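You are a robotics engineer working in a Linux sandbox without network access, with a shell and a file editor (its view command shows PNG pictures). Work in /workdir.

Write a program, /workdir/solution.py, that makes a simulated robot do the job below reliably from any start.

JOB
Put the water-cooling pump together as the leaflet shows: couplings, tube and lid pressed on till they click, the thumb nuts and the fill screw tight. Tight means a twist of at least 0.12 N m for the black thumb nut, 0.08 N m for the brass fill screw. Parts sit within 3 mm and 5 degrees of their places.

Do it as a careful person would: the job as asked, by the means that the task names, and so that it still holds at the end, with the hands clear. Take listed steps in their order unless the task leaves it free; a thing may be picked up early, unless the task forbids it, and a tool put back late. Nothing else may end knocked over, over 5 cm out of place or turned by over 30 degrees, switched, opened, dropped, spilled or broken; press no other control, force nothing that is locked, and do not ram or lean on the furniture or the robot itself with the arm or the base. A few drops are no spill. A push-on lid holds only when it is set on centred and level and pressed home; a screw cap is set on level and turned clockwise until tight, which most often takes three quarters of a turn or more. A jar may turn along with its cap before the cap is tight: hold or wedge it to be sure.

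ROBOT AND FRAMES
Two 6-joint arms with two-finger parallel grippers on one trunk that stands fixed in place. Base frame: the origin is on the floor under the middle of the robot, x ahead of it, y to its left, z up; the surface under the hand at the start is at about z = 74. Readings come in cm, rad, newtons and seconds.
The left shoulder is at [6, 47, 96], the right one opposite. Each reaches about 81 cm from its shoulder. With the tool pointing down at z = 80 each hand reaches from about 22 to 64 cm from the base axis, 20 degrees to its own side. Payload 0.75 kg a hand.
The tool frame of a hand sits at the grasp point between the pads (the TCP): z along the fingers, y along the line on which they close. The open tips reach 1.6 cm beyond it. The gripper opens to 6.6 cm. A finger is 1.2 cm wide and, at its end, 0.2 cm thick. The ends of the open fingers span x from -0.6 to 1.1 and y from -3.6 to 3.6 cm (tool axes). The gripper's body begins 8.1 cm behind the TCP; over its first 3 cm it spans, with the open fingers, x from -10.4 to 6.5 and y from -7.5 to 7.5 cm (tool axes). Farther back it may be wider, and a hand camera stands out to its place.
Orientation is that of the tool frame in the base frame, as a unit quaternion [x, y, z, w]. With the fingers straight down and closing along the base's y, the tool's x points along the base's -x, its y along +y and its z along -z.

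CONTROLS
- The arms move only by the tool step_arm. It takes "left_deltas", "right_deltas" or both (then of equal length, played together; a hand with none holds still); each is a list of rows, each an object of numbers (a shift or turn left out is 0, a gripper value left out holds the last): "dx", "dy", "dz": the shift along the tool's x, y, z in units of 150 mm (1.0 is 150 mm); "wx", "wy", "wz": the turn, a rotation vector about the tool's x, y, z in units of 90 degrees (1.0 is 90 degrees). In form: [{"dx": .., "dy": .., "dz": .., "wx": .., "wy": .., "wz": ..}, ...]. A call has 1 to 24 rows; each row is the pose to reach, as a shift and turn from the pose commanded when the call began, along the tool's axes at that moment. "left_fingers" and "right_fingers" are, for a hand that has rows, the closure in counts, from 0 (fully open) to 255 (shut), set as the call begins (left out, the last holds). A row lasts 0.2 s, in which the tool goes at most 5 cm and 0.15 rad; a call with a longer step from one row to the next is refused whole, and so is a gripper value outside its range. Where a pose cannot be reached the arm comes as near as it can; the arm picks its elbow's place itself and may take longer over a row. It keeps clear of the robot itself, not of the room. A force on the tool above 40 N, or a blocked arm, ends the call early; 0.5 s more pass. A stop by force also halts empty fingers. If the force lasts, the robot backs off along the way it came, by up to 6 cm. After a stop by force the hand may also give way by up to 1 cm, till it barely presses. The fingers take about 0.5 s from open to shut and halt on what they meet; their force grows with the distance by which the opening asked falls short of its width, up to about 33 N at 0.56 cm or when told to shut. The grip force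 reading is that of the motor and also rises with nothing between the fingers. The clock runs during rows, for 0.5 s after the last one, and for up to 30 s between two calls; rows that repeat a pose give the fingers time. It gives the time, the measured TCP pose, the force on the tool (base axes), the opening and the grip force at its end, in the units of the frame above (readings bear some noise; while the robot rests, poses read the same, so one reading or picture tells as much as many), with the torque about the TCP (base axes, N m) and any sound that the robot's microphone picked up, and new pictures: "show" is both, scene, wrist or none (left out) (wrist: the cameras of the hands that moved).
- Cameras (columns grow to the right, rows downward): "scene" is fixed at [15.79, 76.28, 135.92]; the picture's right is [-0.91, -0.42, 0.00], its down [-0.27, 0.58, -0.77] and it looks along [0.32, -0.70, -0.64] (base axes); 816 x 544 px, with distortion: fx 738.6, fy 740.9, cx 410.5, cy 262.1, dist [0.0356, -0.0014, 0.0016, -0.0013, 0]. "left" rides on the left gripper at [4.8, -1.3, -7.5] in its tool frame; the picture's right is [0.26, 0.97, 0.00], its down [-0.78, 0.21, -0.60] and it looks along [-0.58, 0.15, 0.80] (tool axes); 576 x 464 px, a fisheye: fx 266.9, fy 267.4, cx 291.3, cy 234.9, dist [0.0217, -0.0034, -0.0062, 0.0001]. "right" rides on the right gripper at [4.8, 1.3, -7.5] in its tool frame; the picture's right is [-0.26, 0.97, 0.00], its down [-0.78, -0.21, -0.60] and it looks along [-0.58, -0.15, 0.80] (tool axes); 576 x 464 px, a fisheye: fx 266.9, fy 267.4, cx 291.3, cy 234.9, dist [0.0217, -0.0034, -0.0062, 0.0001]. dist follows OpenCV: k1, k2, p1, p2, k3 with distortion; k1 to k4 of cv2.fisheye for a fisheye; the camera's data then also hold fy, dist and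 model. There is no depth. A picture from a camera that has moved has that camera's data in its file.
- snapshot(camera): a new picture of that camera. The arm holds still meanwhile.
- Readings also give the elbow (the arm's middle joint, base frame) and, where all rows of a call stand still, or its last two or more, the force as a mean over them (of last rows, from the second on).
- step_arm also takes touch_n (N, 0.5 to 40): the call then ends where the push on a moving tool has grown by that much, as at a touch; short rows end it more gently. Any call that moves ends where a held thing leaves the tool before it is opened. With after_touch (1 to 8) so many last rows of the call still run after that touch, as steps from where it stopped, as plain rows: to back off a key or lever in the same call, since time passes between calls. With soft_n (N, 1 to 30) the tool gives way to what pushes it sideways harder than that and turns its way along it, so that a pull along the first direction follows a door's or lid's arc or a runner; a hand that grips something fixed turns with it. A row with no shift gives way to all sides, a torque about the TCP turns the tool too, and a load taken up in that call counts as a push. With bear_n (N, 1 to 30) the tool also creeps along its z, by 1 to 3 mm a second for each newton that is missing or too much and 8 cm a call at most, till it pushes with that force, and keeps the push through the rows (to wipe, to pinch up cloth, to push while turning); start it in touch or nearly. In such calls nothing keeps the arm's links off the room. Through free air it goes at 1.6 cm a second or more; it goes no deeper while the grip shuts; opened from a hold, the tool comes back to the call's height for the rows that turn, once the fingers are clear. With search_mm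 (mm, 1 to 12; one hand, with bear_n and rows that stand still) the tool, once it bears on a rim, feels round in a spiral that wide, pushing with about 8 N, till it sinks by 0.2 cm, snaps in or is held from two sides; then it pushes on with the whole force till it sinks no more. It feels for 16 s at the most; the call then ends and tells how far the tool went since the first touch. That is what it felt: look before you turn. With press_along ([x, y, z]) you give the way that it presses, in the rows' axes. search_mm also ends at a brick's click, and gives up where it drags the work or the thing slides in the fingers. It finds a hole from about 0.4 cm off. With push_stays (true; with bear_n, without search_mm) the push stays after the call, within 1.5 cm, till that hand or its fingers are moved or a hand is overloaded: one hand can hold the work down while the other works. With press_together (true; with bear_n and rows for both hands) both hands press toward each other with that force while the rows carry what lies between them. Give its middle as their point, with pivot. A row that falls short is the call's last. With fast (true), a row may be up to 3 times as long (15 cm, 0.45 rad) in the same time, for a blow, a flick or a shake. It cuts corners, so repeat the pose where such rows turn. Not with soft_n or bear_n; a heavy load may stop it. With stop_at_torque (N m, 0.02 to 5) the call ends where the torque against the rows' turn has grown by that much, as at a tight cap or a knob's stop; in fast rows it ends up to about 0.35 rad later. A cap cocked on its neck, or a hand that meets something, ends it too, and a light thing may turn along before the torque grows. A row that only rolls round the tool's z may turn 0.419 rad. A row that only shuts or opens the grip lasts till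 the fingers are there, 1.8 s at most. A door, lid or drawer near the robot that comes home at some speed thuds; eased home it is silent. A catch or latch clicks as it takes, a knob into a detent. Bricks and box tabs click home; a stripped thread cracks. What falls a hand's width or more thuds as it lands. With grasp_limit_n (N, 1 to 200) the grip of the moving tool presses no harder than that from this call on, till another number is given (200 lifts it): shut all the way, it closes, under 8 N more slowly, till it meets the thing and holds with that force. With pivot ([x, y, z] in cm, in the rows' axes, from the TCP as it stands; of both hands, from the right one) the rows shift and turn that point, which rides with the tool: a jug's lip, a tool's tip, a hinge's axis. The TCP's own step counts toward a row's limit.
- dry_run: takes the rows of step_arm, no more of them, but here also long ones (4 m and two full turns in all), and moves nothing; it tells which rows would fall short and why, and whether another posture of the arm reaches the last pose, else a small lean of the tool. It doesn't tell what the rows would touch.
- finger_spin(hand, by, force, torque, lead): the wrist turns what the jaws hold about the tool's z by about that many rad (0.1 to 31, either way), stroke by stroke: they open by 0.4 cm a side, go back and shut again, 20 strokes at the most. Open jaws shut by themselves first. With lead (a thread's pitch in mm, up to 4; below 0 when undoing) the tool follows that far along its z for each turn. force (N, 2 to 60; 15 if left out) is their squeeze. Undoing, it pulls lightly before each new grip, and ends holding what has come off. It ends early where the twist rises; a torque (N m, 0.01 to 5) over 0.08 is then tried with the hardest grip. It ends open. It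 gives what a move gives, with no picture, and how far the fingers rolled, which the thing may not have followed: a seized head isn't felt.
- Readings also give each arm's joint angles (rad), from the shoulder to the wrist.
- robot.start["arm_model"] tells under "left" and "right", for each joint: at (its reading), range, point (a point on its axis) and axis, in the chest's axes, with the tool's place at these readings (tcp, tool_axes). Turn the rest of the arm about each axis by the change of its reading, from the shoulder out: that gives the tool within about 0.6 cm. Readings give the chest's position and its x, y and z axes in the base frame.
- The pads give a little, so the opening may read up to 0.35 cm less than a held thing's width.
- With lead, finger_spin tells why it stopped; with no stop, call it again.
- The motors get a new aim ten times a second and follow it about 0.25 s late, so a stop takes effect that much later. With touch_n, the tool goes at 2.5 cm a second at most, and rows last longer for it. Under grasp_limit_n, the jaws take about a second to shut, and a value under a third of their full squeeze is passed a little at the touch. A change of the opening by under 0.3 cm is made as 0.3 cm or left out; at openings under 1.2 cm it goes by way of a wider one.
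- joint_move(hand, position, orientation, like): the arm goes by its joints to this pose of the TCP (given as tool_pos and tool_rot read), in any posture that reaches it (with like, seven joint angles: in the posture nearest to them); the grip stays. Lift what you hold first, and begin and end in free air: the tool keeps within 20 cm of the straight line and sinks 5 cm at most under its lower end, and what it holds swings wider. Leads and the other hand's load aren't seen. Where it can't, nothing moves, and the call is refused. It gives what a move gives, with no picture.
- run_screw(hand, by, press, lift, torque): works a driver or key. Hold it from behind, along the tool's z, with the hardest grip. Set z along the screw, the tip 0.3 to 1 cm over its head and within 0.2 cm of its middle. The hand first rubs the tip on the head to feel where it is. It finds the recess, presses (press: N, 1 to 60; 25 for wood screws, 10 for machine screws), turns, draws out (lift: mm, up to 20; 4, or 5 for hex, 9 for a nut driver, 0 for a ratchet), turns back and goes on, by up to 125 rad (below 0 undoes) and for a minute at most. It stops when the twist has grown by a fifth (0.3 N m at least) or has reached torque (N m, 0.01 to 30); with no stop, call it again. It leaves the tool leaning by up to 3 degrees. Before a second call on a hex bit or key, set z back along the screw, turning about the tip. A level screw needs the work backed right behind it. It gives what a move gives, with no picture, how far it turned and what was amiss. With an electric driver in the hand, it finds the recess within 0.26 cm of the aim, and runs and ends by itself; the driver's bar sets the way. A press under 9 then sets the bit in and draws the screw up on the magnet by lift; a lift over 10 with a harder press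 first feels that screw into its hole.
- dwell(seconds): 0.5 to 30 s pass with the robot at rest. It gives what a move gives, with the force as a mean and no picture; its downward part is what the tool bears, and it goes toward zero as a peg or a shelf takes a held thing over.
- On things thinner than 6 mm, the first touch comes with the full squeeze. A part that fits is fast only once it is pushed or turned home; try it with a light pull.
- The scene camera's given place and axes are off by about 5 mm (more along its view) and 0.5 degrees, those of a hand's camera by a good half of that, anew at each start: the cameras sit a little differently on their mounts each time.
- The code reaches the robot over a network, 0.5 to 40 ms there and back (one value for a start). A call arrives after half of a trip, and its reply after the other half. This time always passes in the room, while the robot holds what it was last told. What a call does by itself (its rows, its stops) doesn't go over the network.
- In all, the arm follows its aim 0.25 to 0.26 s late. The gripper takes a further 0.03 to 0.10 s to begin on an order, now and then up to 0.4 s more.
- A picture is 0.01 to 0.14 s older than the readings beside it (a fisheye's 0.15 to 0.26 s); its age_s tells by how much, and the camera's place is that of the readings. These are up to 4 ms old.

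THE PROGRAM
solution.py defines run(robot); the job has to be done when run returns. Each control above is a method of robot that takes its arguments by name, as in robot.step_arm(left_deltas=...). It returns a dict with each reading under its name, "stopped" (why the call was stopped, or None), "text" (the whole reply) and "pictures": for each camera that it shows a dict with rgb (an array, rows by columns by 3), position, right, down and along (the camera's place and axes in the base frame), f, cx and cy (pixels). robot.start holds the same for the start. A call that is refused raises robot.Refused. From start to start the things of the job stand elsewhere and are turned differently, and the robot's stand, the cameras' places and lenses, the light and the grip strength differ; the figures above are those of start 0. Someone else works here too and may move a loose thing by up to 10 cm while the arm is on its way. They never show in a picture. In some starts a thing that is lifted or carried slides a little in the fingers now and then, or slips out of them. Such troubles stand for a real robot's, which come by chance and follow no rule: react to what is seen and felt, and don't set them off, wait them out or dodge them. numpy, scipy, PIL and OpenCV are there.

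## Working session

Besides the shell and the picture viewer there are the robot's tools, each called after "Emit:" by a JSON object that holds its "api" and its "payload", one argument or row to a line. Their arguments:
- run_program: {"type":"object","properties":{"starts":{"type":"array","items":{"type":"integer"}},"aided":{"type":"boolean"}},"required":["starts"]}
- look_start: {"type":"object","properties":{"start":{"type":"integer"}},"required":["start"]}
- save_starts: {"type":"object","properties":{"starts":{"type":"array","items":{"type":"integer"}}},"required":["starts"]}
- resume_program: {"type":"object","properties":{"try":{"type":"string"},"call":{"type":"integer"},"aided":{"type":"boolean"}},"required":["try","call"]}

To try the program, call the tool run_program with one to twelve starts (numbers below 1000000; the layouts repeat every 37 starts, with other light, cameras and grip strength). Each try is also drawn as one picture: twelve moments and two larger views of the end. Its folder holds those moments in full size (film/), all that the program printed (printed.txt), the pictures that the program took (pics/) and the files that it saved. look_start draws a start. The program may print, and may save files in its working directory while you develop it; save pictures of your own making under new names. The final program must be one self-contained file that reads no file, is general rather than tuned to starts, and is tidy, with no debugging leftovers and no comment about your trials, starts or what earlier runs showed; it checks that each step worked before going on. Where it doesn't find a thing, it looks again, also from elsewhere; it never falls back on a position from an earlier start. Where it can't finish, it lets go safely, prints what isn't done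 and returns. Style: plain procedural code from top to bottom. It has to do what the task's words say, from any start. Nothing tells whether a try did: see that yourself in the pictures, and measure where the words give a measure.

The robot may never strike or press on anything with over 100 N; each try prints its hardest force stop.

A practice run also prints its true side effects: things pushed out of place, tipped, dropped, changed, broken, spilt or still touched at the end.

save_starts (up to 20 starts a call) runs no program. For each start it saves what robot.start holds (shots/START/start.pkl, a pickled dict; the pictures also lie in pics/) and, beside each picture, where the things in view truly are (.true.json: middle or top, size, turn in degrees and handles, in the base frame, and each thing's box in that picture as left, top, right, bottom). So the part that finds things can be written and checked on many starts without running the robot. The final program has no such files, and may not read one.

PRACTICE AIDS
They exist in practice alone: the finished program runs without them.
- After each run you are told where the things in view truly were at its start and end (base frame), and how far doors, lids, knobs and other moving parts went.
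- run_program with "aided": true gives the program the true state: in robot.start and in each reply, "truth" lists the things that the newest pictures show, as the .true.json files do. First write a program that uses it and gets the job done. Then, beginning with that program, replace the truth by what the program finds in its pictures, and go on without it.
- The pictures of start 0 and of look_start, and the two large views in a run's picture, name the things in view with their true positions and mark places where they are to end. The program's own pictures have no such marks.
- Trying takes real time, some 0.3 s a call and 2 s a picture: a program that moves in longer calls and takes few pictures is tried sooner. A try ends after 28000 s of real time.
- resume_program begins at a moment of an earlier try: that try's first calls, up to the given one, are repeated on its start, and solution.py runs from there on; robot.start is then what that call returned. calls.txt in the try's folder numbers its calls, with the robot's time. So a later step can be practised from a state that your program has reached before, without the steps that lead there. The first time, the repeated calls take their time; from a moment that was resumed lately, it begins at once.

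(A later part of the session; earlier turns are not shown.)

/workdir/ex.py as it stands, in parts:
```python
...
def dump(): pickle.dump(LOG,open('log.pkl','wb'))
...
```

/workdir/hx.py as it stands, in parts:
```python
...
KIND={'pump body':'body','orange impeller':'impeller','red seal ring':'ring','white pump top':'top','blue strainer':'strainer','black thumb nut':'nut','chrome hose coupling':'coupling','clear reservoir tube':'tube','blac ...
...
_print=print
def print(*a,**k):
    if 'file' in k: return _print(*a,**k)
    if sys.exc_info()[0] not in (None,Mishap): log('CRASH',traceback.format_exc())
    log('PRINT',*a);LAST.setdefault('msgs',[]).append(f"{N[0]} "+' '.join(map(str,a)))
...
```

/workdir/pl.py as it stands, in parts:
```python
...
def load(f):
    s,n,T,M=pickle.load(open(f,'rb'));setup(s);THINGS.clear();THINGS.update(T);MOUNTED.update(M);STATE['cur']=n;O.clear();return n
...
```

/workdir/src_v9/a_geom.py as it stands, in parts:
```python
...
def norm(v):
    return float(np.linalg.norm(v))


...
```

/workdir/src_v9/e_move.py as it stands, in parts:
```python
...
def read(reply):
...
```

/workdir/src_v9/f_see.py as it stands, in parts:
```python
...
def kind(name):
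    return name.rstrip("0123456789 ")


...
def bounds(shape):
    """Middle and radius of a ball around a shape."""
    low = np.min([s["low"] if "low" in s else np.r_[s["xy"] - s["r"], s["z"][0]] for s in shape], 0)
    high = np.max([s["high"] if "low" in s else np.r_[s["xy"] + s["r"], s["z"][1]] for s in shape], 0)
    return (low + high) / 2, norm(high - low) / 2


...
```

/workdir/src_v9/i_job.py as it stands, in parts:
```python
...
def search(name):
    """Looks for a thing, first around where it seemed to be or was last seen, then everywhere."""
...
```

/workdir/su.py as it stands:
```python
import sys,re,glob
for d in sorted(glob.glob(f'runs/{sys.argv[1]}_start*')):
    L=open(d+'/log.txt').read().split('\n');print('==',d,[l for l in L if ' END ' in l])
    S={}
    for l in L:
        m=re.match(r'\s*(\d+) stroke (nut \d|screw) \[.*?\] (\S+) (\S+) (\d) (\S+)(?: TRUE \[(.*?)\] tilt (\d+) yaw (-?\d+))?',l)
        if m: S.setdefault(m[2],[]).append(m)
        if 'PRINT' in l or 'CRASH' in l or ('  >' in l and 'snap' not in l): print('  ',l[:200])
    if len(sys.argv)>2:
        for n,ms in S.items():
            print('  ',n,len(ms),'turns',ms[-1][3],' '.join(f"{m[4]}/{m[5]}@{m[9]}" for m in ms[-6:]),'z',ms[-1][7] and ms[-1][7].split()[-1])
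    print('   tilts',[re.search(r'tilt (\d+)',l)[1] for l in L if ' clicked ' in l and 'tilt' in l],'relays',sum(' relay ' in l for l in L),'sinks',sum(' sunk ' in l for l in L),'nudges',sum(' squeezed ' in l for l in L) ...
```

```bash
cd /workdir && cat > t32.py <<'EOF'
from hx import *
import hx
P=lambda *a:hx._print(*a,flush=True)
rows=[]
for run in sorted(glob.glob('runs/05[14]_*')+glob.glob('runs/04[89]_*')):
    L,M=pickle.load(open(run+'/logs.pkl','rb'));ep=[];cur=None
    for d in L:
        if not d['held'] or 'after' not in d or 'tool' not in d: 
            if not d['held']: cur=None
            continue
        T=d['tool'];name=d['held']
        if name not in d['after']: continue
        C=[t for t in d['truth'] if KIND.get(t['name'])==kind(name)]
        if not C: continue
        est=at(inv(T)@d['after'][name],bounds(SHAPES[kind(name)])[0])
        t=min(C,key=lambda t:norm(np.array(t['centre'])-at(T,est)))
        tr=at(inv(T),t['centre'][:2]+[np.mean(t['foot_top_z'])])
        if cur is None or cur[0]!=name: cur=[name,run[5:],[]];ep.append(cur)
        cur[2].append((d['n'],est,tr,T[2,2],t['tilt'],at(d['taken'],bounds(SHAPES[kind(name)])[0])))
    rows+=ep
pickle.dump(rows,open('t32.pkl','wb'))
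for k in ('coupling','nut','screw','strainer','tube','lid','impeller','top','ring'):
    D=[];big=[]
    for name,run,E in rows:
        if kind(name)!=k or min(abs(e[3]) for e in E)<.99: continue
        for e in E[1:4]:
            v=np.r_[e[1]-E[0][1],e[2]-E[0][2]];D.append(v)
            if abs(v[0])>.09 or v[5]>.22: big.append((run,name,E[0][0],e[0],v,e[4]))
    D=np.array(D);P(k,len(D),'est dx pct',np.percentile(D[:,0],[1,5,50,95,99]),'true dz',np.percentile(D[:,5],[1,5,50,95,99]))
    if k in('coupling','nut','screw','strainer'):
        for b in big: P('   ',*b)
EOF
python t32.py; python su.py 054 | cut -c1-170
```

```text
coupling 209 est dx pct [-0.04 -0.03  0.    0.06  0.09] true dz [-0.14 -0.12  0.    0.18  0.27]
    048_start19 coupling 1 784 789 [ 0.06 -0.   -0.01 -0.16  0.35  0.26] 1
    048_start19 coupling 1 784 793 [ 0.04  0.   -0.   -0.16  0.35  0.27] 1
    049_start1 coupling 1 662 666 [ 0.07 -0.04  0.03 -0.14 -0.02  0.31] 1
    049_start1 coupling 1 662 669 [ 0.05 -0.02  0.04 -0.08 -0.07  0.3 ] 0
    049_start8 coupling 2 1469 1473 [-0.21 -0.05  0.38  0.13 -0.41 -0.05] 96
    051_start179 coupling 1 816 824 [ 0.06 -0.   -0.05  0.04  0.86  0.23] 3
    054_start165 coupling 2 917 921 [-0.12 -0.02  0.11 -0.14 -0.06  0.01] 92
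    054_start184 coupling 1 739 743 [ 0.17 -0.03 -0.19 -0.19 -0.3  -0.09] 89
    054_start184 coupling 2 882 891 [ 0.09 -0.01 -0.08  0.02 -0.11 -0.04] 4
    054_start184 coupling 2 882 895 [ 0.21 -0.02 -0.15  0.14 -0.2  -0.02] 5
nut 411 est dx pct [-0.08 -0.03 -0.    0.04  0.08] true dz [-0.21 -0.15 -0.    0.2   0.3 ]
    048_start15 nut 3 679 688 [ 0.09  0.02 -0.06 -0.79  0.39  0.16] 1
    048_start18 nut 1 236 245 [ 0.11  0.01 -0.05 -0.26  0.16  0.07] 3
    048_start19 nut 2 331 337 [ 0.02  0.01 -0.03 -0.63  0.06  0.23] 1
    048_start19 nut 2 331 341 [ 0.02  0.01 -0.04 -0.64  0.04  0.26] 1
    048_start19 nut 4 607 613 [ 0.01  0.   -0.02 -0.55  0.08  0.22] 2
    048_start19 nut 4 607 617 [-0.08 -0.   -0.03 -0.71  0.07  0.23] 0
    048_start19 nut 4 607 621 [-0.16  0.   -0.05 -0.82  0.16  0.27] 3
    049_start1 nut 2 266 272 [ 0.   -0.    0.    0.24 -0.05  0.34] 1
    049_start1 nut 2 266 275 [-0.   -0.01  0.01  0.32  0.04  0.33] 1
    049_start1 nut 2 266 279 [ 0.   -0.01  0.01  0.43 -0.09  0.3 ] 1
    049_start27 nut 2 339 345 [-0.03 -0.01  0.04 -0.13 -0.99  0.25] 1
    049_start27 nut 2 339 349 [-0.03 -0.02  0.03 -0.19 -0.89  0.25] 2
    049_start27 nut 2 339 353 [-0.04 -0.01  0.03 -0.15 -0.89  0.24] 2
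    049_start27 nut 3 453 464 [ 0.05  0.03  0.03 -0.29 -0.78  0.25] 0
    051_start151 nut 1 292 301 [ 0.13  0.02 -0.06  0.1  -0.23  0.02] 3
    051_start151 nut 1 292 305 [ 0.12  0.02 -0.05  0.07 -0.18 -0.03] 2
    051_start155 nut 1 164 168 [ 0.02  0.01  0.05  0.24 -0.01  0.32] 1
    051_start179 nut 4 641 650 [ 0.    0.   -0.02  0.53  0.68  0.23] 1
    051_start182 nut 2 406 415 [-0.09  0.04  0.07 -0.67  1.5  -0.12] 2
    054_start162 nut 2 406 415 [-0.12 -0.   -0.01  0.37 -0.17 -0.  ] 0
    054_start170 nut 2 450 459 [-0.01  0.    0.   -0.49 -0.43  0.31] 1
    054_start170 nut 3 578 588 [ 0.08 -0.01  0.07 -0.51 -0.23  0.27] 5
    054_start176 nut 4 641 664 [-0.11  0.    0.08 -1.34  0.08  0.11] 1
screw 95 est dx pct [-0.08 -0.02  0.01  0.12  0.22] true dz [-0.26 -0.18  0.    0.29  0.43]
    048_start13 screw 1268 1273 [ 0.04 -0.01  0.1   0.69  0.02  0.23] 1
    048_start13 screw 1268 1277 [ 0.21 -0.02  0.01  0.88  0.08  0.26] 0
    048_start13 screw 1268 1281 [ 0.2  -0.02  0.06  0.84  0.06  0.26] 2
    049_start27 screw 1084 1094 [ 0.12  0.01 -0.   -0.24 -0.45  0.24] 0
    049_start27 screw 1084 1098 [ 0.07  0.01 -0.02 -0.25 -0.4   0.24] 1
    051_start151 screw 1103 1112 [-0.11 -0.03 -0.   -0.06 -0.32 -0.07] 6
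    051_start155 screw 1125 1129 [-0.    0.    0.02  0.69  0.56  0.3 ] 3
    051_start179 screw 1060 1066 [ 0.02  0.   -0.04  0.77  0.18  0.28] 2
    051_start179 screw 1060 1068 [ 0.02  0.01 -0.03  0.74  0.19  0.3 ] 0
    051_start179 screw 1060 1072 [ 0.01  0.01 -0.02  0.76  0.21  0.26] 1
    051_start180 screw 1136 1141 [ 0.    0.   -0.   -0.73  0.4   0.54] 1
    051_start180 screw 1136 1145 [ 0.27 -0.02 -0.14 -0.59  0.38  0.42] 5
    051_start180 screw 1136 1149 [ 0.16 -0.   -0.03 -0.63  0.34  0.42] 0
    054_start162 screw 1192 1201 [ 0.13  0.   -0.01  0.4  -0.52  0.05] 0
    054_start162 screw 1192 1205 [ 0.12  0.   -0.01  0.42 -0.55  0.03] 0
strainer 96 est dx pct [-0.03 -0.02 -0.01  0.01  0.03] true dz [-0.28 -0.18 -0.    0.2   0.22]
    049_start27 strainer 875 887 [-0.02 -0.01  0.01  0.47 -0.52  0.22] 0
    054_start170 strainer 995 1000 [-0.    0.01  0.01 -0.58  0.16  0.22] 1
tube 109 est dx pct [-0.16 -0.12 -0.02  0.07  0.07] true dz [-0.19 -0.11  0.04  0.27  2.81]
lid 99 est dx pct [-0.01 -0.01 -0.    0.01  0.1 ] true dz [-0.24 -0.2  -0.02  0.29  0.8 ]
impeller 115 est dx pct [-0.06 -0.02  0.01  0.03  0.04] true dz [-0.13 -0.1   0.    0.13  0.19]
top 92 est dx pct [-0.01 -0.01 -0.    0.01  0.01] true dz [-0.21 -0.13  0.02  0.24  0.44]
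ring 93 est dx pct [-0.02 -0.01  0.    0.02  0.02] true dz [-0.16 -0.07  0.01  0.15  0.37]
== runs/054_start162 ['1289 END t 2146.3 cpu 87.46']
    695 PRINT nut 4: the nut 4 has slid in the fingers
    747 PRINT nut 4: the nut 4 is not on its thread
   1289 PRINT The pump is assembled.
   tilts ['1', '0', '0', '0'] relays 6 sinks 14 nudges 0
== runs/054_start165 ['1255 END t 2040.2 cpu 102.18']
   1113   > ['stopped in row 6 (right hand): the held thing left the tool; the commanded pose is now the measured one']
   1113 PRINT lid: stopped in row 6 (right hand): the held thing left the tool; the commanded pose is now the measured one
   1255 PRINT The pump is assembled.
   tilts ['1', '1', '0', '0'] relays 5 sinks 21 nudges 0
== runs/054_start169 ['1156 END t 2415.0 cpu 178.66']
     50 PRINT impeller: the impeller is not where it was
    105   > ['stopped in row 4 (left hand): the held thing left the tool; the commanded pose is now the measured one']
    105 PRINT ring: stopped in row 4 (left hand): the held thing left the tool; the commanded pose is now the measured one
    142 PRINT ring: the hand can't take the ring to its seat
    149 PRINT ring: the ring lies a little elsewhere
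    155 PRINT ring: the ring is not where it was
    657 PRINT nut 4: the nut 4 can't be grasped
    744 PRINT nut 4: the nut 4 is nowhere to be seen
    827 PRINT nut 4: the nut 4 is nowhere to be seen
    912 PRINT nut 4: the nut 4 is nowhere to be seen
    994 PRINT nut 4: the nut 4 is nowhere to be seen
   1077 PRINT nut 4: the nut 4 is nowhere to be seen
   1154 PRINT nut 4: the nut 4 is nowhere to be seen
   1156 CRASH Traceback (most recent call last):
   tilts [] relays 4 sinks 6 nudges 0
== runs/054_start170 ['1225 END t 2056.8 cpu 85.79']
    257 PRINT nut 1: the nut 1 is not on its thread
   1225 PRINT The pump is assembled.
   tilts ['1', '2', '0', '0'] relays 7 sinks 14 nudges 1
== runs/054_start171 ['1394 END t 2275.4 cpu 93.89']
   1063 PRINT coupling 2: the coupling 2 has slid in the fingers
   1394 PRINT The pump is assembled.
   tilts ['1', '5', '6', '4', '1', '0', '0'] relays 8 sinks 17 nudges 0
== runs/054_start172 ['1276 END t 2112.0 cpu 92.39']
    170 PRINT nut 1: the nut 1 is not where it was
   1276 PRINT The pump is assembled.
   tilts ['1', '2', '0', '0'] relays 12 sinks 14 nudges 0
== runs/054_start174 ['1251 END t 2073.8 cpu 106.59']
   1251 PRINT The pump is assembled.
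   tilts ['1', '1', '0', '0'] relays 8 sinks 17 nudges 0
== runs/054_start176 ['1254 END t 2174.9 cpu 86.38']
   1254 PRINT The pump is assembled.
   tilts ['1', '0', '0', '0'] relays 11 sinks 14 nudges 0
== runs/054_start177 ['1381 END t 2340.5 cpu 108.43']
    116   > ['stopped in row 3 (left hand): the held thing left the tool; the commanded pose is now the measured one']
    116 PRINT ring: stopped in row 3 (left hand): the held thing left the tool; the commanded pose is now the measured one
    161   > ['stopped in row 5 (left hand): the held thing left the tool; the commanded pose is now the measured one']
    161 PRINT top: stopped in row 5 (left hand): the held thing left the tool; the commanded pose is now the measured one
   1381 PRINT The pump is assembled.
   tilts ['1', '2', '0', '0'] relays 13 sinks 13 nudges 0
== runs/054_start181 ['1234 END t 2019.8 cpu 94.13']
   1234 PRINT The pump is assembled.
   tilts ['2', '2', '0', '0'] relays 9 sinks 13 nudges 0
== runs/054_start183 ['1279 END t 2149.4 cpu 88.54']
    477   > ["right hand out of reach, approached as far as the arm can: row 3 (row 3: the arm would meet the robot's body; short by 0.3 cm and 0.0 rad)"]
    478   > ["right hand out of reach, approached as far as the arm can: row 1 (row 1: the arm would meet the robot's body; short by 1.2 cm and 0.017 rad)"]
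    479   > ["right hand out of reach, approached as far as the arm can: row 1 (row 1: the arm would meet the robot's body; short by 1.2 cm and 0.0 rad)"]
    480   > ["right hand out of reach, approached as far as the arm can: row 1 (row 1: the arm would meet the robot's body; short by 0.4 cm and 0.0 rad)"]
    679 PRINT nut 4: the nut 4 has slid in the fingers
   1279 PRINT The pump is assembled.
   tilts ['1', '1', '0', '0'] relays 9 sinks 14 nudges 1
== runs/054_start184 ['1327 END t 2161.3 cpu 87.37']
    118   > ['heard: thud', 'stopped in row 6 (left hand): the held thing left the tool; the commanded pose is now the measured one']
    118 PRINT ring: stopped in row 6 (left hand): the held thing left the tool; the commanded pose is now the measured one
    963 PRINT coupling 2: the coupling 2 is not where it was
   1327 PRINT The pump is assembled.
   tilts ['1', '12', '4', '1', '0', '0'] relays 9 sinks 16 nudges 1
```

```bash
cd /workdir && awk '/===== coupling 2/{p=1} /===== strainer/{p=0} p' runs/054_start171/log.txt | grep -v '  push' | cut -c1-190 | head -70
```

```text
 928 ===== coupling 2 t 1598.8 cpu 78.66
 929 relay coupling 2 right [ 51.45 -20.68  75.61] -34 0 [ 51. -20.  74.]
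 935 flipped 0.58
 935 check coupling 2 0.72 102 [-0.05 -0.01 -0.02 -0.   -0.    0.01]
 940 took coupling 2 1.68 1.7
 942 grip coupling 2 0.8 [ 0.02  0.02  0.06 -0.    0.    0.02] 1.68
 946 grip coupling 2 0.73 [ 0.07 -0.02  0.02 -0.   -0.    0.  ] 1.68
 948 down coupling 2 [ 0.2   0.23  0.13  0.   -0.   -0.  ]
 955 flipped 0.46
 955 check coupling 2 0.66 151 [-0.06  0.17  0.12  0.   -0.    0.03]
 956 bring coupling 2 right [ 51.43 -19.45  78.12]
 961 flipped 0.62
 961 check coupling 2 0.65 79 [-0.11 -0.2   0.05 -0.    0.   -0.11]
 967 collar 2.2 [ 2.   0.5 12. ] 1.01
 968 took coupling 2 0.97 1.0
 970 grip coupling 2 0.62 [-0.2  -0.02 -0.33  0.    0.    0.11] 0.97
 975 grip coupling 2 0.82 [-0.17  0.02 -0.25 -0.   -0.01  0.11] 0.97
 975 pump 0.91 436 [ 0.13 -0.01 -0.04  0.   -0.    0.  ]
 979 grip coupling 2 0.75 [-0.06 -0.01 -0.32  0.01  0.01  0.11] 0.97
 979 pump 0.88 410 [-0.03  0.    0.    0.    0.   -0.  ]
 979 lined coupling 2 [ 0.08 -0.05  1.14] TRUE [0.01 0.09 0.68] tilt 3 yaw 244 ERR [ 0.15  0.05 -0.46] right
 983 grip coupling 2 0.73 [-0.06 -0.01 -0.32  0.01  0.01  0.11] 0.97
 983 pump 0.87 419 [ 0.   -0.01 -0.   -0.   -0.   -0.  ]
 983 lined coupling 2 [ 0.09 -0.07  1.15] TRUE [0.01 0.09 0.68] tilt 2 yaw 244 ERR [ 0.15  0.06 -0.47] right
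 985 grip coupling 2 0.74 [-0.06 -0.01 -0.32  0.    0.01  0.11] 0.97
 985 pump 0.88 417 [ 0.01  0.02 -0.    0.    0.    0.  ]
 985 lined coupling 2 [ 0.08 -0.06  1.15] TRUE [0.01 0.09 0.68] tilt 2 yaw 244 ERR [ 0.15  0.07 -0.47] right
 989 grip coupling 2 0.69 [-0.04 -0.01 -0.32  0.01  0.02  0.11] 0.97
 989 pump 0.88 420 [-0.  0.  0.  0. -0.  0.]
 989 lined coupling 2 [ 0.07 -0.05  1.12] TRUE [0.01 0.09 0.68] tilt 3 yaw 244 ERR [ 0.13  0.07 -0.44] right
 990 sunk coupling 2 [-0.04  0.07  0.99] 
1000 clicked coupling 2 [-0.04  0.04  0.78] False TRUE [-0.09  0.09  0.28] tilt 5 yaw 243 ERR [ 0.07  0.02 -0.5 ] right
1005 grip coupling 2 0.65 [ 0.04 -0.01 -0.35  0.01  0.04  0.11] 0.97
1005 pump 0.85 419 [-0.03 -0.15  0.03 -0.    0.   -0.  ]
1005 lined coupling 2 [ 0.04 -0.04  0.94] TRUE [-0.09  0.09  0.48] tilt 4 yaw 244 ERR [ 0.18  0.02 -0.46] right
1006 sunk coupling 2 [ 0.07 -0.11  0.8 ] 
1016 clicked coupling 2 [ 0.01 -0.03  0.78] False TRUE [-0.09  0.09  0.28] tilt 6 yaw 244 ERR [ 0.15  0.03 -0.5 ] right
1021 grip coupling 2 0.65 [ 0.02 -0.   -0.34  0.    0.03  0.11] 0.97
1021 pump 0.88 480 [-0.1  -0.   -0.03  0.   -0.   -0.  ]
1021 lined coupling 2 [-0.41  0.32  2.21] TRUE [-0.47  0.42  1.78] tilt 1 yaw 244 ERR [ 0.09  0.04 -0.44] right
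1025 rival 0.58 0.6 [ 0.18  0.07 -0.61 -0.    0.01  0.  ]
1025 grip coupling 2 0.58 [ 0.11  0.01 -0.38  0.    0.05  0.11] 0.97
1025 pump 0.87 430 [-0.   -0.01 -0.01 -0.    0.    0.  ]
1025 lined coupling 2 [ 0.05 -0.07  1.29] TRUE [-0.09  0.09  0.68] tilt 4 yaw 244 ERR [ 0.2   0.03 -0.62] right
1026 sunk coupling 2 [ 0.05 -0.01  1.05] 
1036 clicked coupling 2 [ 0.07 -0.04  0.85] False TRUE [0.01 0.09 0.28] tilt 4 yaw 243 ERR [ 0.11  0.06 -0.58] right
1041 grip coupling 2 0.63 [ 0.03 -0.01 -0.34  0.01  0.03  0.11] 0.97
1041 pump 0.85 421 [ 0.09 -0.03  0.01  0.    0.    0.  ]
1041 lined coupling 2 [ 0.08 -0.06  0.91] TRUE [ 0.   -0.01  0.38] tilt 3 yaw 244 ERR [ 0.07 -0.02 -0.54] right
1045 rival 0.58 0.56 [ 0.09  0.05 -0.41 -0.    0.02  0.  ]
1045 grip coupling 2 0.58 [ 0.09 -0.   -0.37  0.01  0.04  0.11] 0.97
1045 pump 0.86 420 [-0.01 -0.01 -0.   -0.   -0.    0.01]
1045 lined coupling 2 [ 0.06 -0.06  0.92] TRUE [-0.09  0.09  0.38] tilt 4 yaw 244 ERR [ 0.2   0.02 -0.55] right
1049 rival 0.45 0.77 [ 0.07 -0.09  0.36  0.02  0.16 -0.01]
1049 grip coupling 2 0.77 [ 0.17 -0.09  0.06  0.02  0.16  0.09] 0.97
1054 grip coupling 2 0.88 [ 0.24 -0.07  0.02  0.02  0.18  0.09] 0.97
1056 down coupling 2 [ 0.14  0.13  0.    0.   -0.    0.  ]
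1063 flipped 0.53
1063 check coupling 2 0.73 107 [-0.02  0.05  0.03 -0.   -0.    0.01]
1063 PRINT coupling 2: the coupling 2 has slid in the fingers
1065 ===== coupling 2 t 1773.7 cpu 82.3
1066 bring coupling 2 right [ 31.38 -23.59  78.03]
1069 flipped 0.6
1069 check coupling 2 0.75 81 [ 0.01 -0.06  0.03 -0.   -0.    0.01]
1074 collar 2.2 [ 1.6  0.7 14.1] 1.05
1075 took coupling 2 0.97 1.0
1077 grip coupling 2 0.82 [-0.02  0.01 -0.29 -0.    0.01 -0.01] 0.97
1082 grip coupling 2 0.87 [-0.03 -0.01 -0.27 -0.    0.01 -0.01] 0.97
1082 pump 0.89 461 [ 0.04 -0.05  0.02 -0.   -0.    0.01]
1084 grip coupling 2 0.77 [-0.04 -0.03 -0.27  0.01  0.01 -0.01] 0.97
```

```bash
cd /workdir && awk '/===== coupling 2/{p=1} /===== strainer/{p=0} p' runs/054_start184/log.txt | grep -v '  push' | cut -c1-190 | head -60
```

```text
 818 ===== coupling 2 t 1395.6 cpu 68.68
 819 relay coupling 2 left [32.05 18.16 76.  ] 0 0 [33.59 22.35 74.85]
 824 flipped 0.54
 824 check coupling 2 0.78 133 [ 0.08 -0.12  0.05  0.   -0.01 -0.03]
 828 took coupling 2 1.65 1.65
 830 grip coupling 2 0.81 [ 0.05  0.02 -0.16  0.   -0.02  0.01] 1.65
 833 grip coupling 2 0.74 [ 0.03  0.02 -0.14  0.   -0.02  0.01] 1.65
 835 down coupling 2 [ 0.13 -0.05  0.06 -0.   -0.01 -0.  ]
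 842 flipped 0.46
 842 check coupling 2 0.54 131 [ 0.59  0.34  0.02 -0.   -0.    0.05]
 843 relay coupling 2 left [33.34 24.98 75.63] -34 0 [35. 22. 74.]
 847 flipped 0.49
 847 check coupling 2 0.67 101 [-0.1  -0.17  0.   -0.   -0.   -0.02]
 851 took coupling 2 1.65 1.7
 853 grip coupling 2 0.76 [-0.07 -0.01 -0.08  0.    0.01 -0.02] 1.65
 858 grip coupling 2 0.76 [-0.03  0.03 -0.11 -0.    0.01  0.01] 1.65
 860 down coupling 2 [ 0.06 -0.08  0.19  0.    0.   -0.  ]
 867 flipped 0.51
 867 check coupling 2 0.69 152 [-0.15 -0.18  0.19 -0.    0.    0.08]
 868 bring coupling 2 left [35.16 21.49 78.19]
 873 flipped 0.58
 873 check coupling 2 0.8 79 [ 0.06  0.33 -0.   -0.    0.    0.  ]
 879 collar 2.24 [-2.1  1.8 12.1] 1.01
 880 took coupling 2 0.98 1.0
 882 grip coupling 2 0.69 [ 0.03 -0.02 -0.23  0.   -0.02 -0.  ] 0.94
 887 grip coupling 2 0.66 [ 0.05 -0.01 -0.26  0.   -0.01 -0.  ] 0.94
 887 pump 0.76 379 [-0.04  0.07  0.04  0.    0.   -0.  ]
 891 grip coupling 2 0.66 [ 0.2  -0.04 -0.3   0.01  0.02 -0.  ] 0.94
 891 pump 0.74 391 [ 0.03 -0.01  0.    0.   -0.    0.  ]
 891 lined coupling 2 [0.06 0.12 1.23] TRUE [-0.01 -0.09  0.68] tilt 4 yaw -175 ERR [ 0.21 -0.07 -0.55] left
 895 grip coupling 2 0.67 [ 0.37 -0.05 -0.38  0.    0.05 -0.  ] 0.94
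 895 pump 0.74 403 [ 0.03  0.    0.   -0.    0.    0.  ]
 895 lined coupling 2 [0.03 0.1  1.17] TRUE [-0.11 -0.07  0.48] tilt 5 yaw -174 ERR [ 0.21  0.01 -0.69] left
 899 grip coupling 2 0.64 [ 0.41 -0.04 -0.4   0.    0.06 -0.  ] 0.94
 899 pump 0.73 414 [-0.04  0.01 -0.01  0.    0.   -0.  ]
 899 lined coupling 2 [0.03 0.11 1.17] TRUE [-0.11 -0.07  0.48] tilt 5 yaw -174 ERR [ 0.2  0.  -0.7] left
 901 grip coupling 2 0.65 [ 0.45 -0.04 -0.43  0.    0.06 -0.  ] 0.94
 901 pump 0.74 415 [-0.01 -0.01  0.02 -0.    0.   -0.  ]
 901 lined coupling 2 [0.03 0.09 1.19] TRUE [-0.11 -0.07  0.48] tilt 6 yaw -174 ERR [ 0.18  0.   -0.72] left
 902 sunk coupling 2 [-0.21 -0.21  1.06] 
 912 clicked coupling 2 [-0.19 -0.13  0.94] False TRUE [-0.24 -0.25  0.18] tilt 12 yaw -176 ERR [ 0.09 -0.02 -0.77] left
 917 rival 0.58 0.78 [-0.42  0.1   1.12 -0.    0.01  0.  ]
 917 grip coupling 2 0.78 [-0.48  0.1   0.82 -0.    0.01 -0.  ] 0.94
 917 pump 0.69 433 [-0.03  0.03  0.01  0.   -0.    0.  ]
 917 lined coupling 2 [-0.63 -0.91 -0.17] TRUE [-0.13 -0.17  0.28] tilt 9 yaw -174 ERR [-0.86  0.08  0.51] left
 921 rival 0.45 0.58 [-0.31  0.06  0.54 -0.   -0.02 -0.01]
 921 grip coupling 2 0.45 [-0.47  0.11  0.83 -0.   -0.   -0.  ] 0.94
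 921 pump 0.76 453 [ 0.   -0.03 -0.03 -0.    0.    0.  ]
 921 lined coupling 2 [ 0.02 -0.24  1.27] TRUE [0.35 0.26 1.78] tilt 4 yaw -174 ERR [-0.59  0.05  0.52] left
 925 rival 0.45 0.51 [ 0.29  0.   -0.14  0.    0.01 -0.  ]
 925 grip coupling 2 0.45 [-0.45  0.11  0.82 -0.    0.   -0.  ] 0.94
 925 pump 0.78 427 [ 0.01  0.02  0.02  0.   -0.   -0.  ]
 925 lined coupling 2 [ 0.05 -0.02  1.04] TRUE [0.36 0.36 1.58] tilt 5 yaw -174 ERR [-0.49  0.    0.54] left
 926 sunk coupling 2 [ 0.01 -0.09  0.85] 
 945 clicked coupling 2 [ 0.04 -0.05 -0.25] False TRUE [0.36 0.36 0.68] tilt 4 yaw -174 ERR [-0.51  0.01  0.94] left
 950 rival 0.42 0.59 [-0.46  0.07  0.43 -0.   -0.01 -0.01]
 950 grip coupling 2 0.59 [-0.94  0.17  1.25 -0.01 -0.   -0.01] 0.94
 955 grip coupling 2 0.75 [-0.93  0.19  1.25 -0.01 -0.   -0.01] 0.94
 957 down coupling 2 [-0.01 -0.11 -0.06 -0.   -0.    0.  ]
 963 flipped 0.07
```

```bash
cd /workdir && cat > t33.py <<'EOF'
import re,glob,numpy as np
np.set_printoptions(precision=2,suppress=True,linewidth=200)
for part in ('coupling','tube','lid'):
    R=[]
    for f in sorted(glob.glob('runs/05[0134]_*/log.txt')+glob.glob('runs/04[89]_*/log.txt')):
        L=open(f).read().split('\n')
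        for i,l in enumerate(L):
            m=re.match(r'\s*(\d+) clicked (%s ?\d?) \[(.*?)\] (True|False)(?: TRUE \[(.*?)\] tilt (\d+))?'%part,l)
            if m:
                v=lambda t:np.array(t.split(),float)
                s=next(x for x in L[i::-1] if ' sunk ' in x);ln=next(x for x in L[i::-1] if ' lined ' in x)
                e=re.search(r'tilt (\d+).*ERR \[(.*?)\]',ln)
                R.append((f[5:17],m[1],m[4],v(re.search(r'\[(.*?)\]',s)[1]),v(m[3]),m[6],e and e[1],e and v(e[2])))
    G=[r for r in R if r[2]=='True'];print(part,len(R),len(G))
    print(' sunk z',np.percentile([r[3][2] for r in G],[0,5,50,95,98,100]),'end z',np.percentile([r[4][2] for r in G],[0,5,50,95,100]),'errz',np.percentile([r[7][2] for r in G if r[7] is not None],[0,5,50,95,100]))
    for r in R:
        if r[2]=='False' or (r[5] and int(r[5])>2): print('   ',*r)
    for r in sorted(G,key=lambda r:-r[3][2])[:4]: print('  hi',*r)
EOF
python t33.py; python t30.py
```

```text
coupling 79 74
 sunk z [0.64 0.7  0.79 0.91 0.94 0.98] end z [-0.1  -0.01  0.06  0.16  0.22] errz [-0.39 -0.23 -0.09  0.    0.04]
    048_start15/ 1127 True [ 0.1  -0.07  0.92] [ 0.07 -0.02  0.14] 3 0 [ 0.1  -0.   -0.21]
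    050_start21/ 441 True [-0.07  0.12  0.74] [ 0.   -0.02  0.13] 3 0 [-0.07 -0.01 -0.08]
    051_start151 826 True [-0.03 -0.01  0.69] [-0.01 -0.04  0.06] 3 1 [-0.05 -0.03 -0.03]
    054_start171 1000 False [-0.04  0.07  0.99] [-0.04  0.04  0.78] 5 3 [ 0.13  0.07 -0.44]
    054_start171 1016 False [ 0.07 -0.11  0.8 ] [ 0.01 -0.03  0.78] 6 4 [ 0.18  0.02 -0.46]
    054_start171 1036 False [ 0.05 -0.01  1.05] [ 0.07 -0.04  0.85] 4 4 [ 0.2   0.03 -0.62]
    054_start184 912 False [-0.21 -0.21  1.06] [-0.19 -0.13  0.94] 12 6 [ 0.18  0.   -0.72]
    054_start184 945 False [ 0.01 -0.09  0.85] [ 0.04 -0.05 -0.25] 4 5 [-0.49  0.    0.54]
  hi 054_start172 878 True [0.17 0.   0.98] [-0.03  0.    0.14] 1 3 [-0.03 -0.07 -0.26]
  hi 054_start170 978 True [ 0.04 -0.05  0.95] [-0.04  0.07  0.12] 2 2 [-0.02  0.07 -0.21]
  hi 048_start15/ 1127 True [ 0.1  -0.07  0.92] [ 0.07 -0.02  0.14] 3 0 [ 0.1  -0.   -0.21]
  hi 048_start18/ 913 True [-0.03  0.01  0.91] [-0.02  0.03  0.03] 0 1 [-0.04  0.08 -0.06]
tube 40 40
 sunk z [0.12 0.16 0.29 0.7  0.76 0.99] end z [-0.3  -0.23  0.04  0.35  0.42] errz [-0.52 -0.39 -0.11  0.13  0.33]
  hi 051_start157 1135 True [0.32 0.37 0.99] [-0.1  -0.11  0.06] 0 0 [ 0.11 -0.1  -0.14]
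  hi 051_start152 994 True [-0.01 -0.03  0.7 ] [-0.06 -0.03  0.08] 0 0 [-0.01  0.02 -0.11]
  hi 054_start170 1084 True [ 0.04 -0.02  0.7 ] [-0.01 -0.02  0.02] 0 0 [ 0.04 -0.02 -0.07]
  hi 050_start26/ 754 True [0.1  0.05 0.59] [-0.02  0.09 -0.24] 0 0 [-0.02  0.03  0.33]
lid 40 40
 sunk z [0.28 0.37 0.48 0.71 0.73 0.73] end z [0.02 0.03 0.12 0.26 0.36] errz [-0.35 -0.26 -0.1  -0.03 -0.02]
  hi 048_start18/ 1179 True [-0.   -0.01  0.73] [-0.02 -0.09  0.08] 0 0 [-0.09 -0.08 -0.06]
  hi 054_start171 1274 True [ 0.11 -0.08  0.73] [ 0.13 -0.11  0.13] 0 0 [-0.06 -0.05 -0.07]
  hi 048_start13/ 1229 True [-0.1  -0.05  0.71] [ 0.05 -0.05  0.08] 0 0 [ 0.09  0.02 -0.1 ]
  hi 049_start1/l 986 True [-0.02  0.03  0.67] [0.04 0.06 0.13] 0 1 [-0.13  0.02 -0.18]
nut 158 145
  sunk [0.2  0.41 0.52 0.73 0.76 0.81]
  z [0.12 0.35 0.46 0.6  0.64 0.73]
  xy [0.02 0.05 0.2  0.7  0.87 1.04]
  dz [-0.03 -0.01  0.03  0.15  0.17  0.21]
  f [-9.2 -7.9 -5.1 -2.4 -1.4 -0.4]
  crit [-0.33 -0.28 -0.17 -0.    0.01  0.12]
   048_start13/ 549 nut 3 False False [-0.03 -0.16  0.61] [-0.08 -0.18  0.63] [ 0.02 -0.09  0.34] [ 6.5 -3.1 -1.6]
   048_start18/ 697 nut 4 False False [-0.04 -0.12  0.47] [-0.06 -0.05  0.6 ] [0.12 0.22 0.52] [ 4.1  7.9 -1.8]
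   049_start8/l 381 nut 2 True True [ 0.02 -0.21  0.75] [ 0.07 -0.36  0.74] [-0.01 -0.05  0.23] [-0.7  0.  -1.4]
   051_start154 820 nut 4 False False [0.08 0.19 0.61] [0.03 0.46 0.62] [ 0.1  -0.04  0.42] [ 1.9 -1.2 -1.8]
   051_start155 210 nut 1 False False [-0.16 -0.18  0.8 ] [-0.56  0.01  0.89] [ 0.11 -0.01  0.19] [ 4.6 -3.8 -1.3]
   051_start159 831 nut 4 False False [-0.13  0.21  0.74] [-0.15  0.08  0.54] [ 0.04 -0.02  0.34] [11.6 -9.5 -0.7]
   051_start182 423 nut 2 False False [-0.06 -0.01  0.42] [-0.18 -0.12  0.41] [-0.06  0.05  0.45] [-0.8  1.3 -1.2]
   054_start162 725 nut 4 True True [-0.24 -0.06  0.8 ] [-0.6  -0.23  0.93] [-0.1  -0.09  0.07] [-2.4 -3.  -1.1]
   054_start165 720 nut 4 False False [0.12 0.11 0.7 ] [-0.08  0.05  0.49] [0.02 0.12 0.4 ] [ 1.1  3.3 -1.5]
   054_start170 236 nut 1 True True [-0.02 -0.14  0.73] [ 0.04 -0.27  0.86] [-0.07 -0.13  0.16] [-2.4 -5.4 -2.1]
   054_start171 435 nut 2 False False [-0.11  0.02  0.66] [-0.14 -0.04  0.6 ] [ 0.04 -0.05  0.19] [ 4.  -6.5 -1.9]
   054_start176 654 nut 4 False False [-0.09  0.08  0.55] [-0.18 -0.06  0.49] [-0.11 -0.02  0.2 ] [-1.1 -0.6 -2.9]
   054_start183 646 nut 4 False False [-0.17  0.4   0.88] [-0.06  0.11  0.79] [-0.04 -0.06  0.31] [ 5.8 -4.9 -1.5]
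   hi 049_start8/l 680 nut 2 True False [ 0.   -0.11  0.75] [-0.07 -0.04  0.73] [-0.03 -0.    0.18] [ 3.8  5.9 -1.4]
   hi 048_start19/ 626 nut 4 True False [0.01 0.04 0.73] [-0.   -0.04  0.66] [-0.07 -0.06  0.1 ] [ -6.  -11.1  -4.7]
   hi 049_start1/l 290 nut 2 True False [-0.08 -0.    0.73] [-0.04 -0.24  0.66] [-0.05  0.02  0.05] [ 1.6 -1.3 -4.2]
   hi 048_start19/ 350 nut 2 True False [0.01 0.   0.7 ] [ 0.14 -0.31  0.64] [-0.14 -0.08  0.02] [ 0.   1.1 -4.5]
   hi 049_start16/ 598 nut 3 True False [ 0.26 -0.03  0.7 ] [ 0.03 -0.12  0.63] [ 0.01 -0.1   0.02] [ 6.6 10.3 -2.4]
screw 65 39
  sunk [0.77 0.78 0.86 0.99 1.08 1.1 ]
  z [0.67 0.7  0.77 0.9  0.97 1.02]
  xy [0.02 0.03 0.15 0.6  0.68 0.8 ]
  dz [-0.01  0.    0.04  0.14  0.17  0.22]
  f [-9.6  -8.13 -5.6  -1.98 -1.75 -1.6 ]
  crit [-0.3  -0.28 -0.17 -0.02  0.06  0.08]
   050_start26/ 879 screw False False [-0.09  0.09  0.87] [-0.1   0.13  0.74] [-0.02 -0.08  0.4 ] [-0.8 -2.6 -3.1]
   050_start26/ 893 screw False False [-0.17  0.09  0.83] [-0.04  0.12  0.77] [-0.03 -0.04  0.39] [ 1.9  3.  -0.6]
   050_start28/ 869 screw False False [ 0.11 -0.09  0.45] [-0.02 -0.11  0.57] [ 0.06 -0.1   0.51] [ 3.4 -2.4  0.2]
   050_start28/ 883 screw False False [0.03 0.03 0.22] [-0.11 -0.13  0.35] [ 0.13 -0.12  0.5 ] [11.2 -6.   0.1]
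   050_start28/ 897 screw False False [0.07 0.11 0.76] [0.04 0.07 0.85] [ 0.14 -0.06  0.47] [ 8.2 -5.2 -0.5]
   050_start28/ 923 screw False False [ 0.   -0.16  0.35] [ 0.02 -0.13  0.64] [ 0.16 -0.05  0.62] [10.8 -6.4  1.2]
   050_start28/ 937 screw False False [ 0.2  -0.15  0.53] [ 0.02 -0.07  0.71] [ 0.1  -0.02  0.54] [-2.5  1.3 -1.3]
   050_start28/ 959 screw False False [-0.12 -0.14  0.6 ] [-0.2  -0.02  0.73] [-0.03 -0.03  0.48] [ 3.2 -1.3 -0.5]
   050_start28/ 985 screw False False [0.05 0.3  0.44] [-0.15  0.22  0.57] [0.12 0.01 0.47] [ 9.7 -6.   0.2]
   050_start28/ 1001 screw False False [ 0.02 -0.33  0.49] [-0.12 -0.33  0.7 ] [ 0.09 -0.08  0.47] [ 6.  -4.4 -0.7]
   050_start28/ 1041 screw False False [0.09 0.02 0.39] [-0.01 -0.04  0.4 ] [ 0.08 -0.    0.45] [ 3.  -1.1  0. ]
   050_start28/ 1055 screw False False [ 0.04 -0.18  0.54] [-0.11 -0.33  0.83] [ 0.16 -0.06  0.5 ] [ 3.4 -2.7 -1.7]
   050_start28/ 1073 screw False False [-0.03  0.03  0.45] [-0.13 -0.11  0.45] [-0.07  0.02  0.62] [-3.7  3.2 -2.3]
   050_start28/ 1099 screw False False [ 0.01 -0.22  0.25] [-0.16  0.04  0.57] [ 0.19 -0.05  0.63] [ 2.9  0.  -1.6]
   050_start28/ 1112 screw False False [ 0.13 -0.07  0.31] [ 0.08 -0.26  0.41] [ 0.05 -0.02  0.58] [ 8.6 -5.3  0.3]
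   050_start28/ 1134 screw False False [-0.07 -0.06  0.5 ] [-0.22 -0.11  0.68] [ 0.11 -0.18  0.48] [10.6 -6.9  0.5]
   050_start28/ 1148 screw False False [-0.06  0.33  0.59] [-0.12  0.19  0.74] [-0.06  0.    0.39] [ 4.9 -3.  -0.9]
   050_start28/ 1169 screw False False [-0.02 -0.3   0.66] [-0.14 -0.19  0.92] [ 0.01 -0.07  0.41] [ 2.9 -2.  -1.4]
   050_start28/ 1208 screw False False [-0.03 -0.04  0.39] [-0.1  -0.08  0.44] [ 0.01 -0.04  0.48] [ 7.4 -4.4 -0.9]
   050_start28/ 1222 screw False False [ 0.06 -0.18  0.53] [-0.05 -0.15  0.6 ] [ 0.22 -0.12  0.61] [ 9.4 -6.8  0.6]
   050_start28/ 1239 screw False False [-0.02  0.25  0.55] [-0.07 -0.04  0.42] [ 0.07 -0.06  0.54] [ 3.6 -2.2 -1. ]
   050_start28/ 1259 screw False False [ 0.03 -0.2   0.26] [-0.04 -0.17  0.45] [ 0.03 -0.07  0.48] [ 6.8 -4.4  0.3]
   050_start28/ 1273 screw False False [ 0.17 -0.19  0.52] [ 0.03 -0.07  0.69] [ 0.13 -0.06  0.53] [ 0.3 -0.8 -0.4]
   050_start28/ 1299 screw False False [-0.16 -0.12  0.45] [-0.36 -0.01  0.64] [ 0.04 -0.03  0.4 ] [ 5.5 -3.7 -1.8]
   050_start28/ 1325 screw False False [0.05 0.08 0.53] [-0.14  0.2   0.61] [ 0.17 -0.04  0.49] [ 2.  -1.1 -0.4]
   050_start28/ 1350 screw False False [ 0.06 -0.37  0.6 ] [-0.04 -0.31  0.83] [ 0.14 -0.13  0.45] [ 9.9 -5.6  0.2]
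   hi 051_start179 1084 screw True False [ 0.07 -0.2   1.07] [-0.07 -0.19  1.02] [-0.29 -0.06  0.14] [-0.1 -2.7 -2.1]
   hi 050_start22/ 751 screw True False [-0.1  -0.18  0.98] [-0.    0.03  0.96] [-0.09 -0.17  0.22] [-4.5 -7.7 -6.3]
   hi 048_start13/ 1290 screw True False [-0.03 -0.15  0.96] [-0.19 -0.02  0.89] [-0.42  0.06  0.04] [-4.1  2.8 -7.6]
   hi 049_start27/ 1102 screw True False [0.03 0.1  0.96] [-0.05 -0.22  0.88] [-0.31 -0.11  0.01] [ 0.1  2.8 -2.7]
   hi 051_start180 1160 screw True False [-0.01  0.05  1.1 ] [-0.02  0.06  0.86] [-0.01  0.03  0.02] [-5.3 11.7 -3.9]
```

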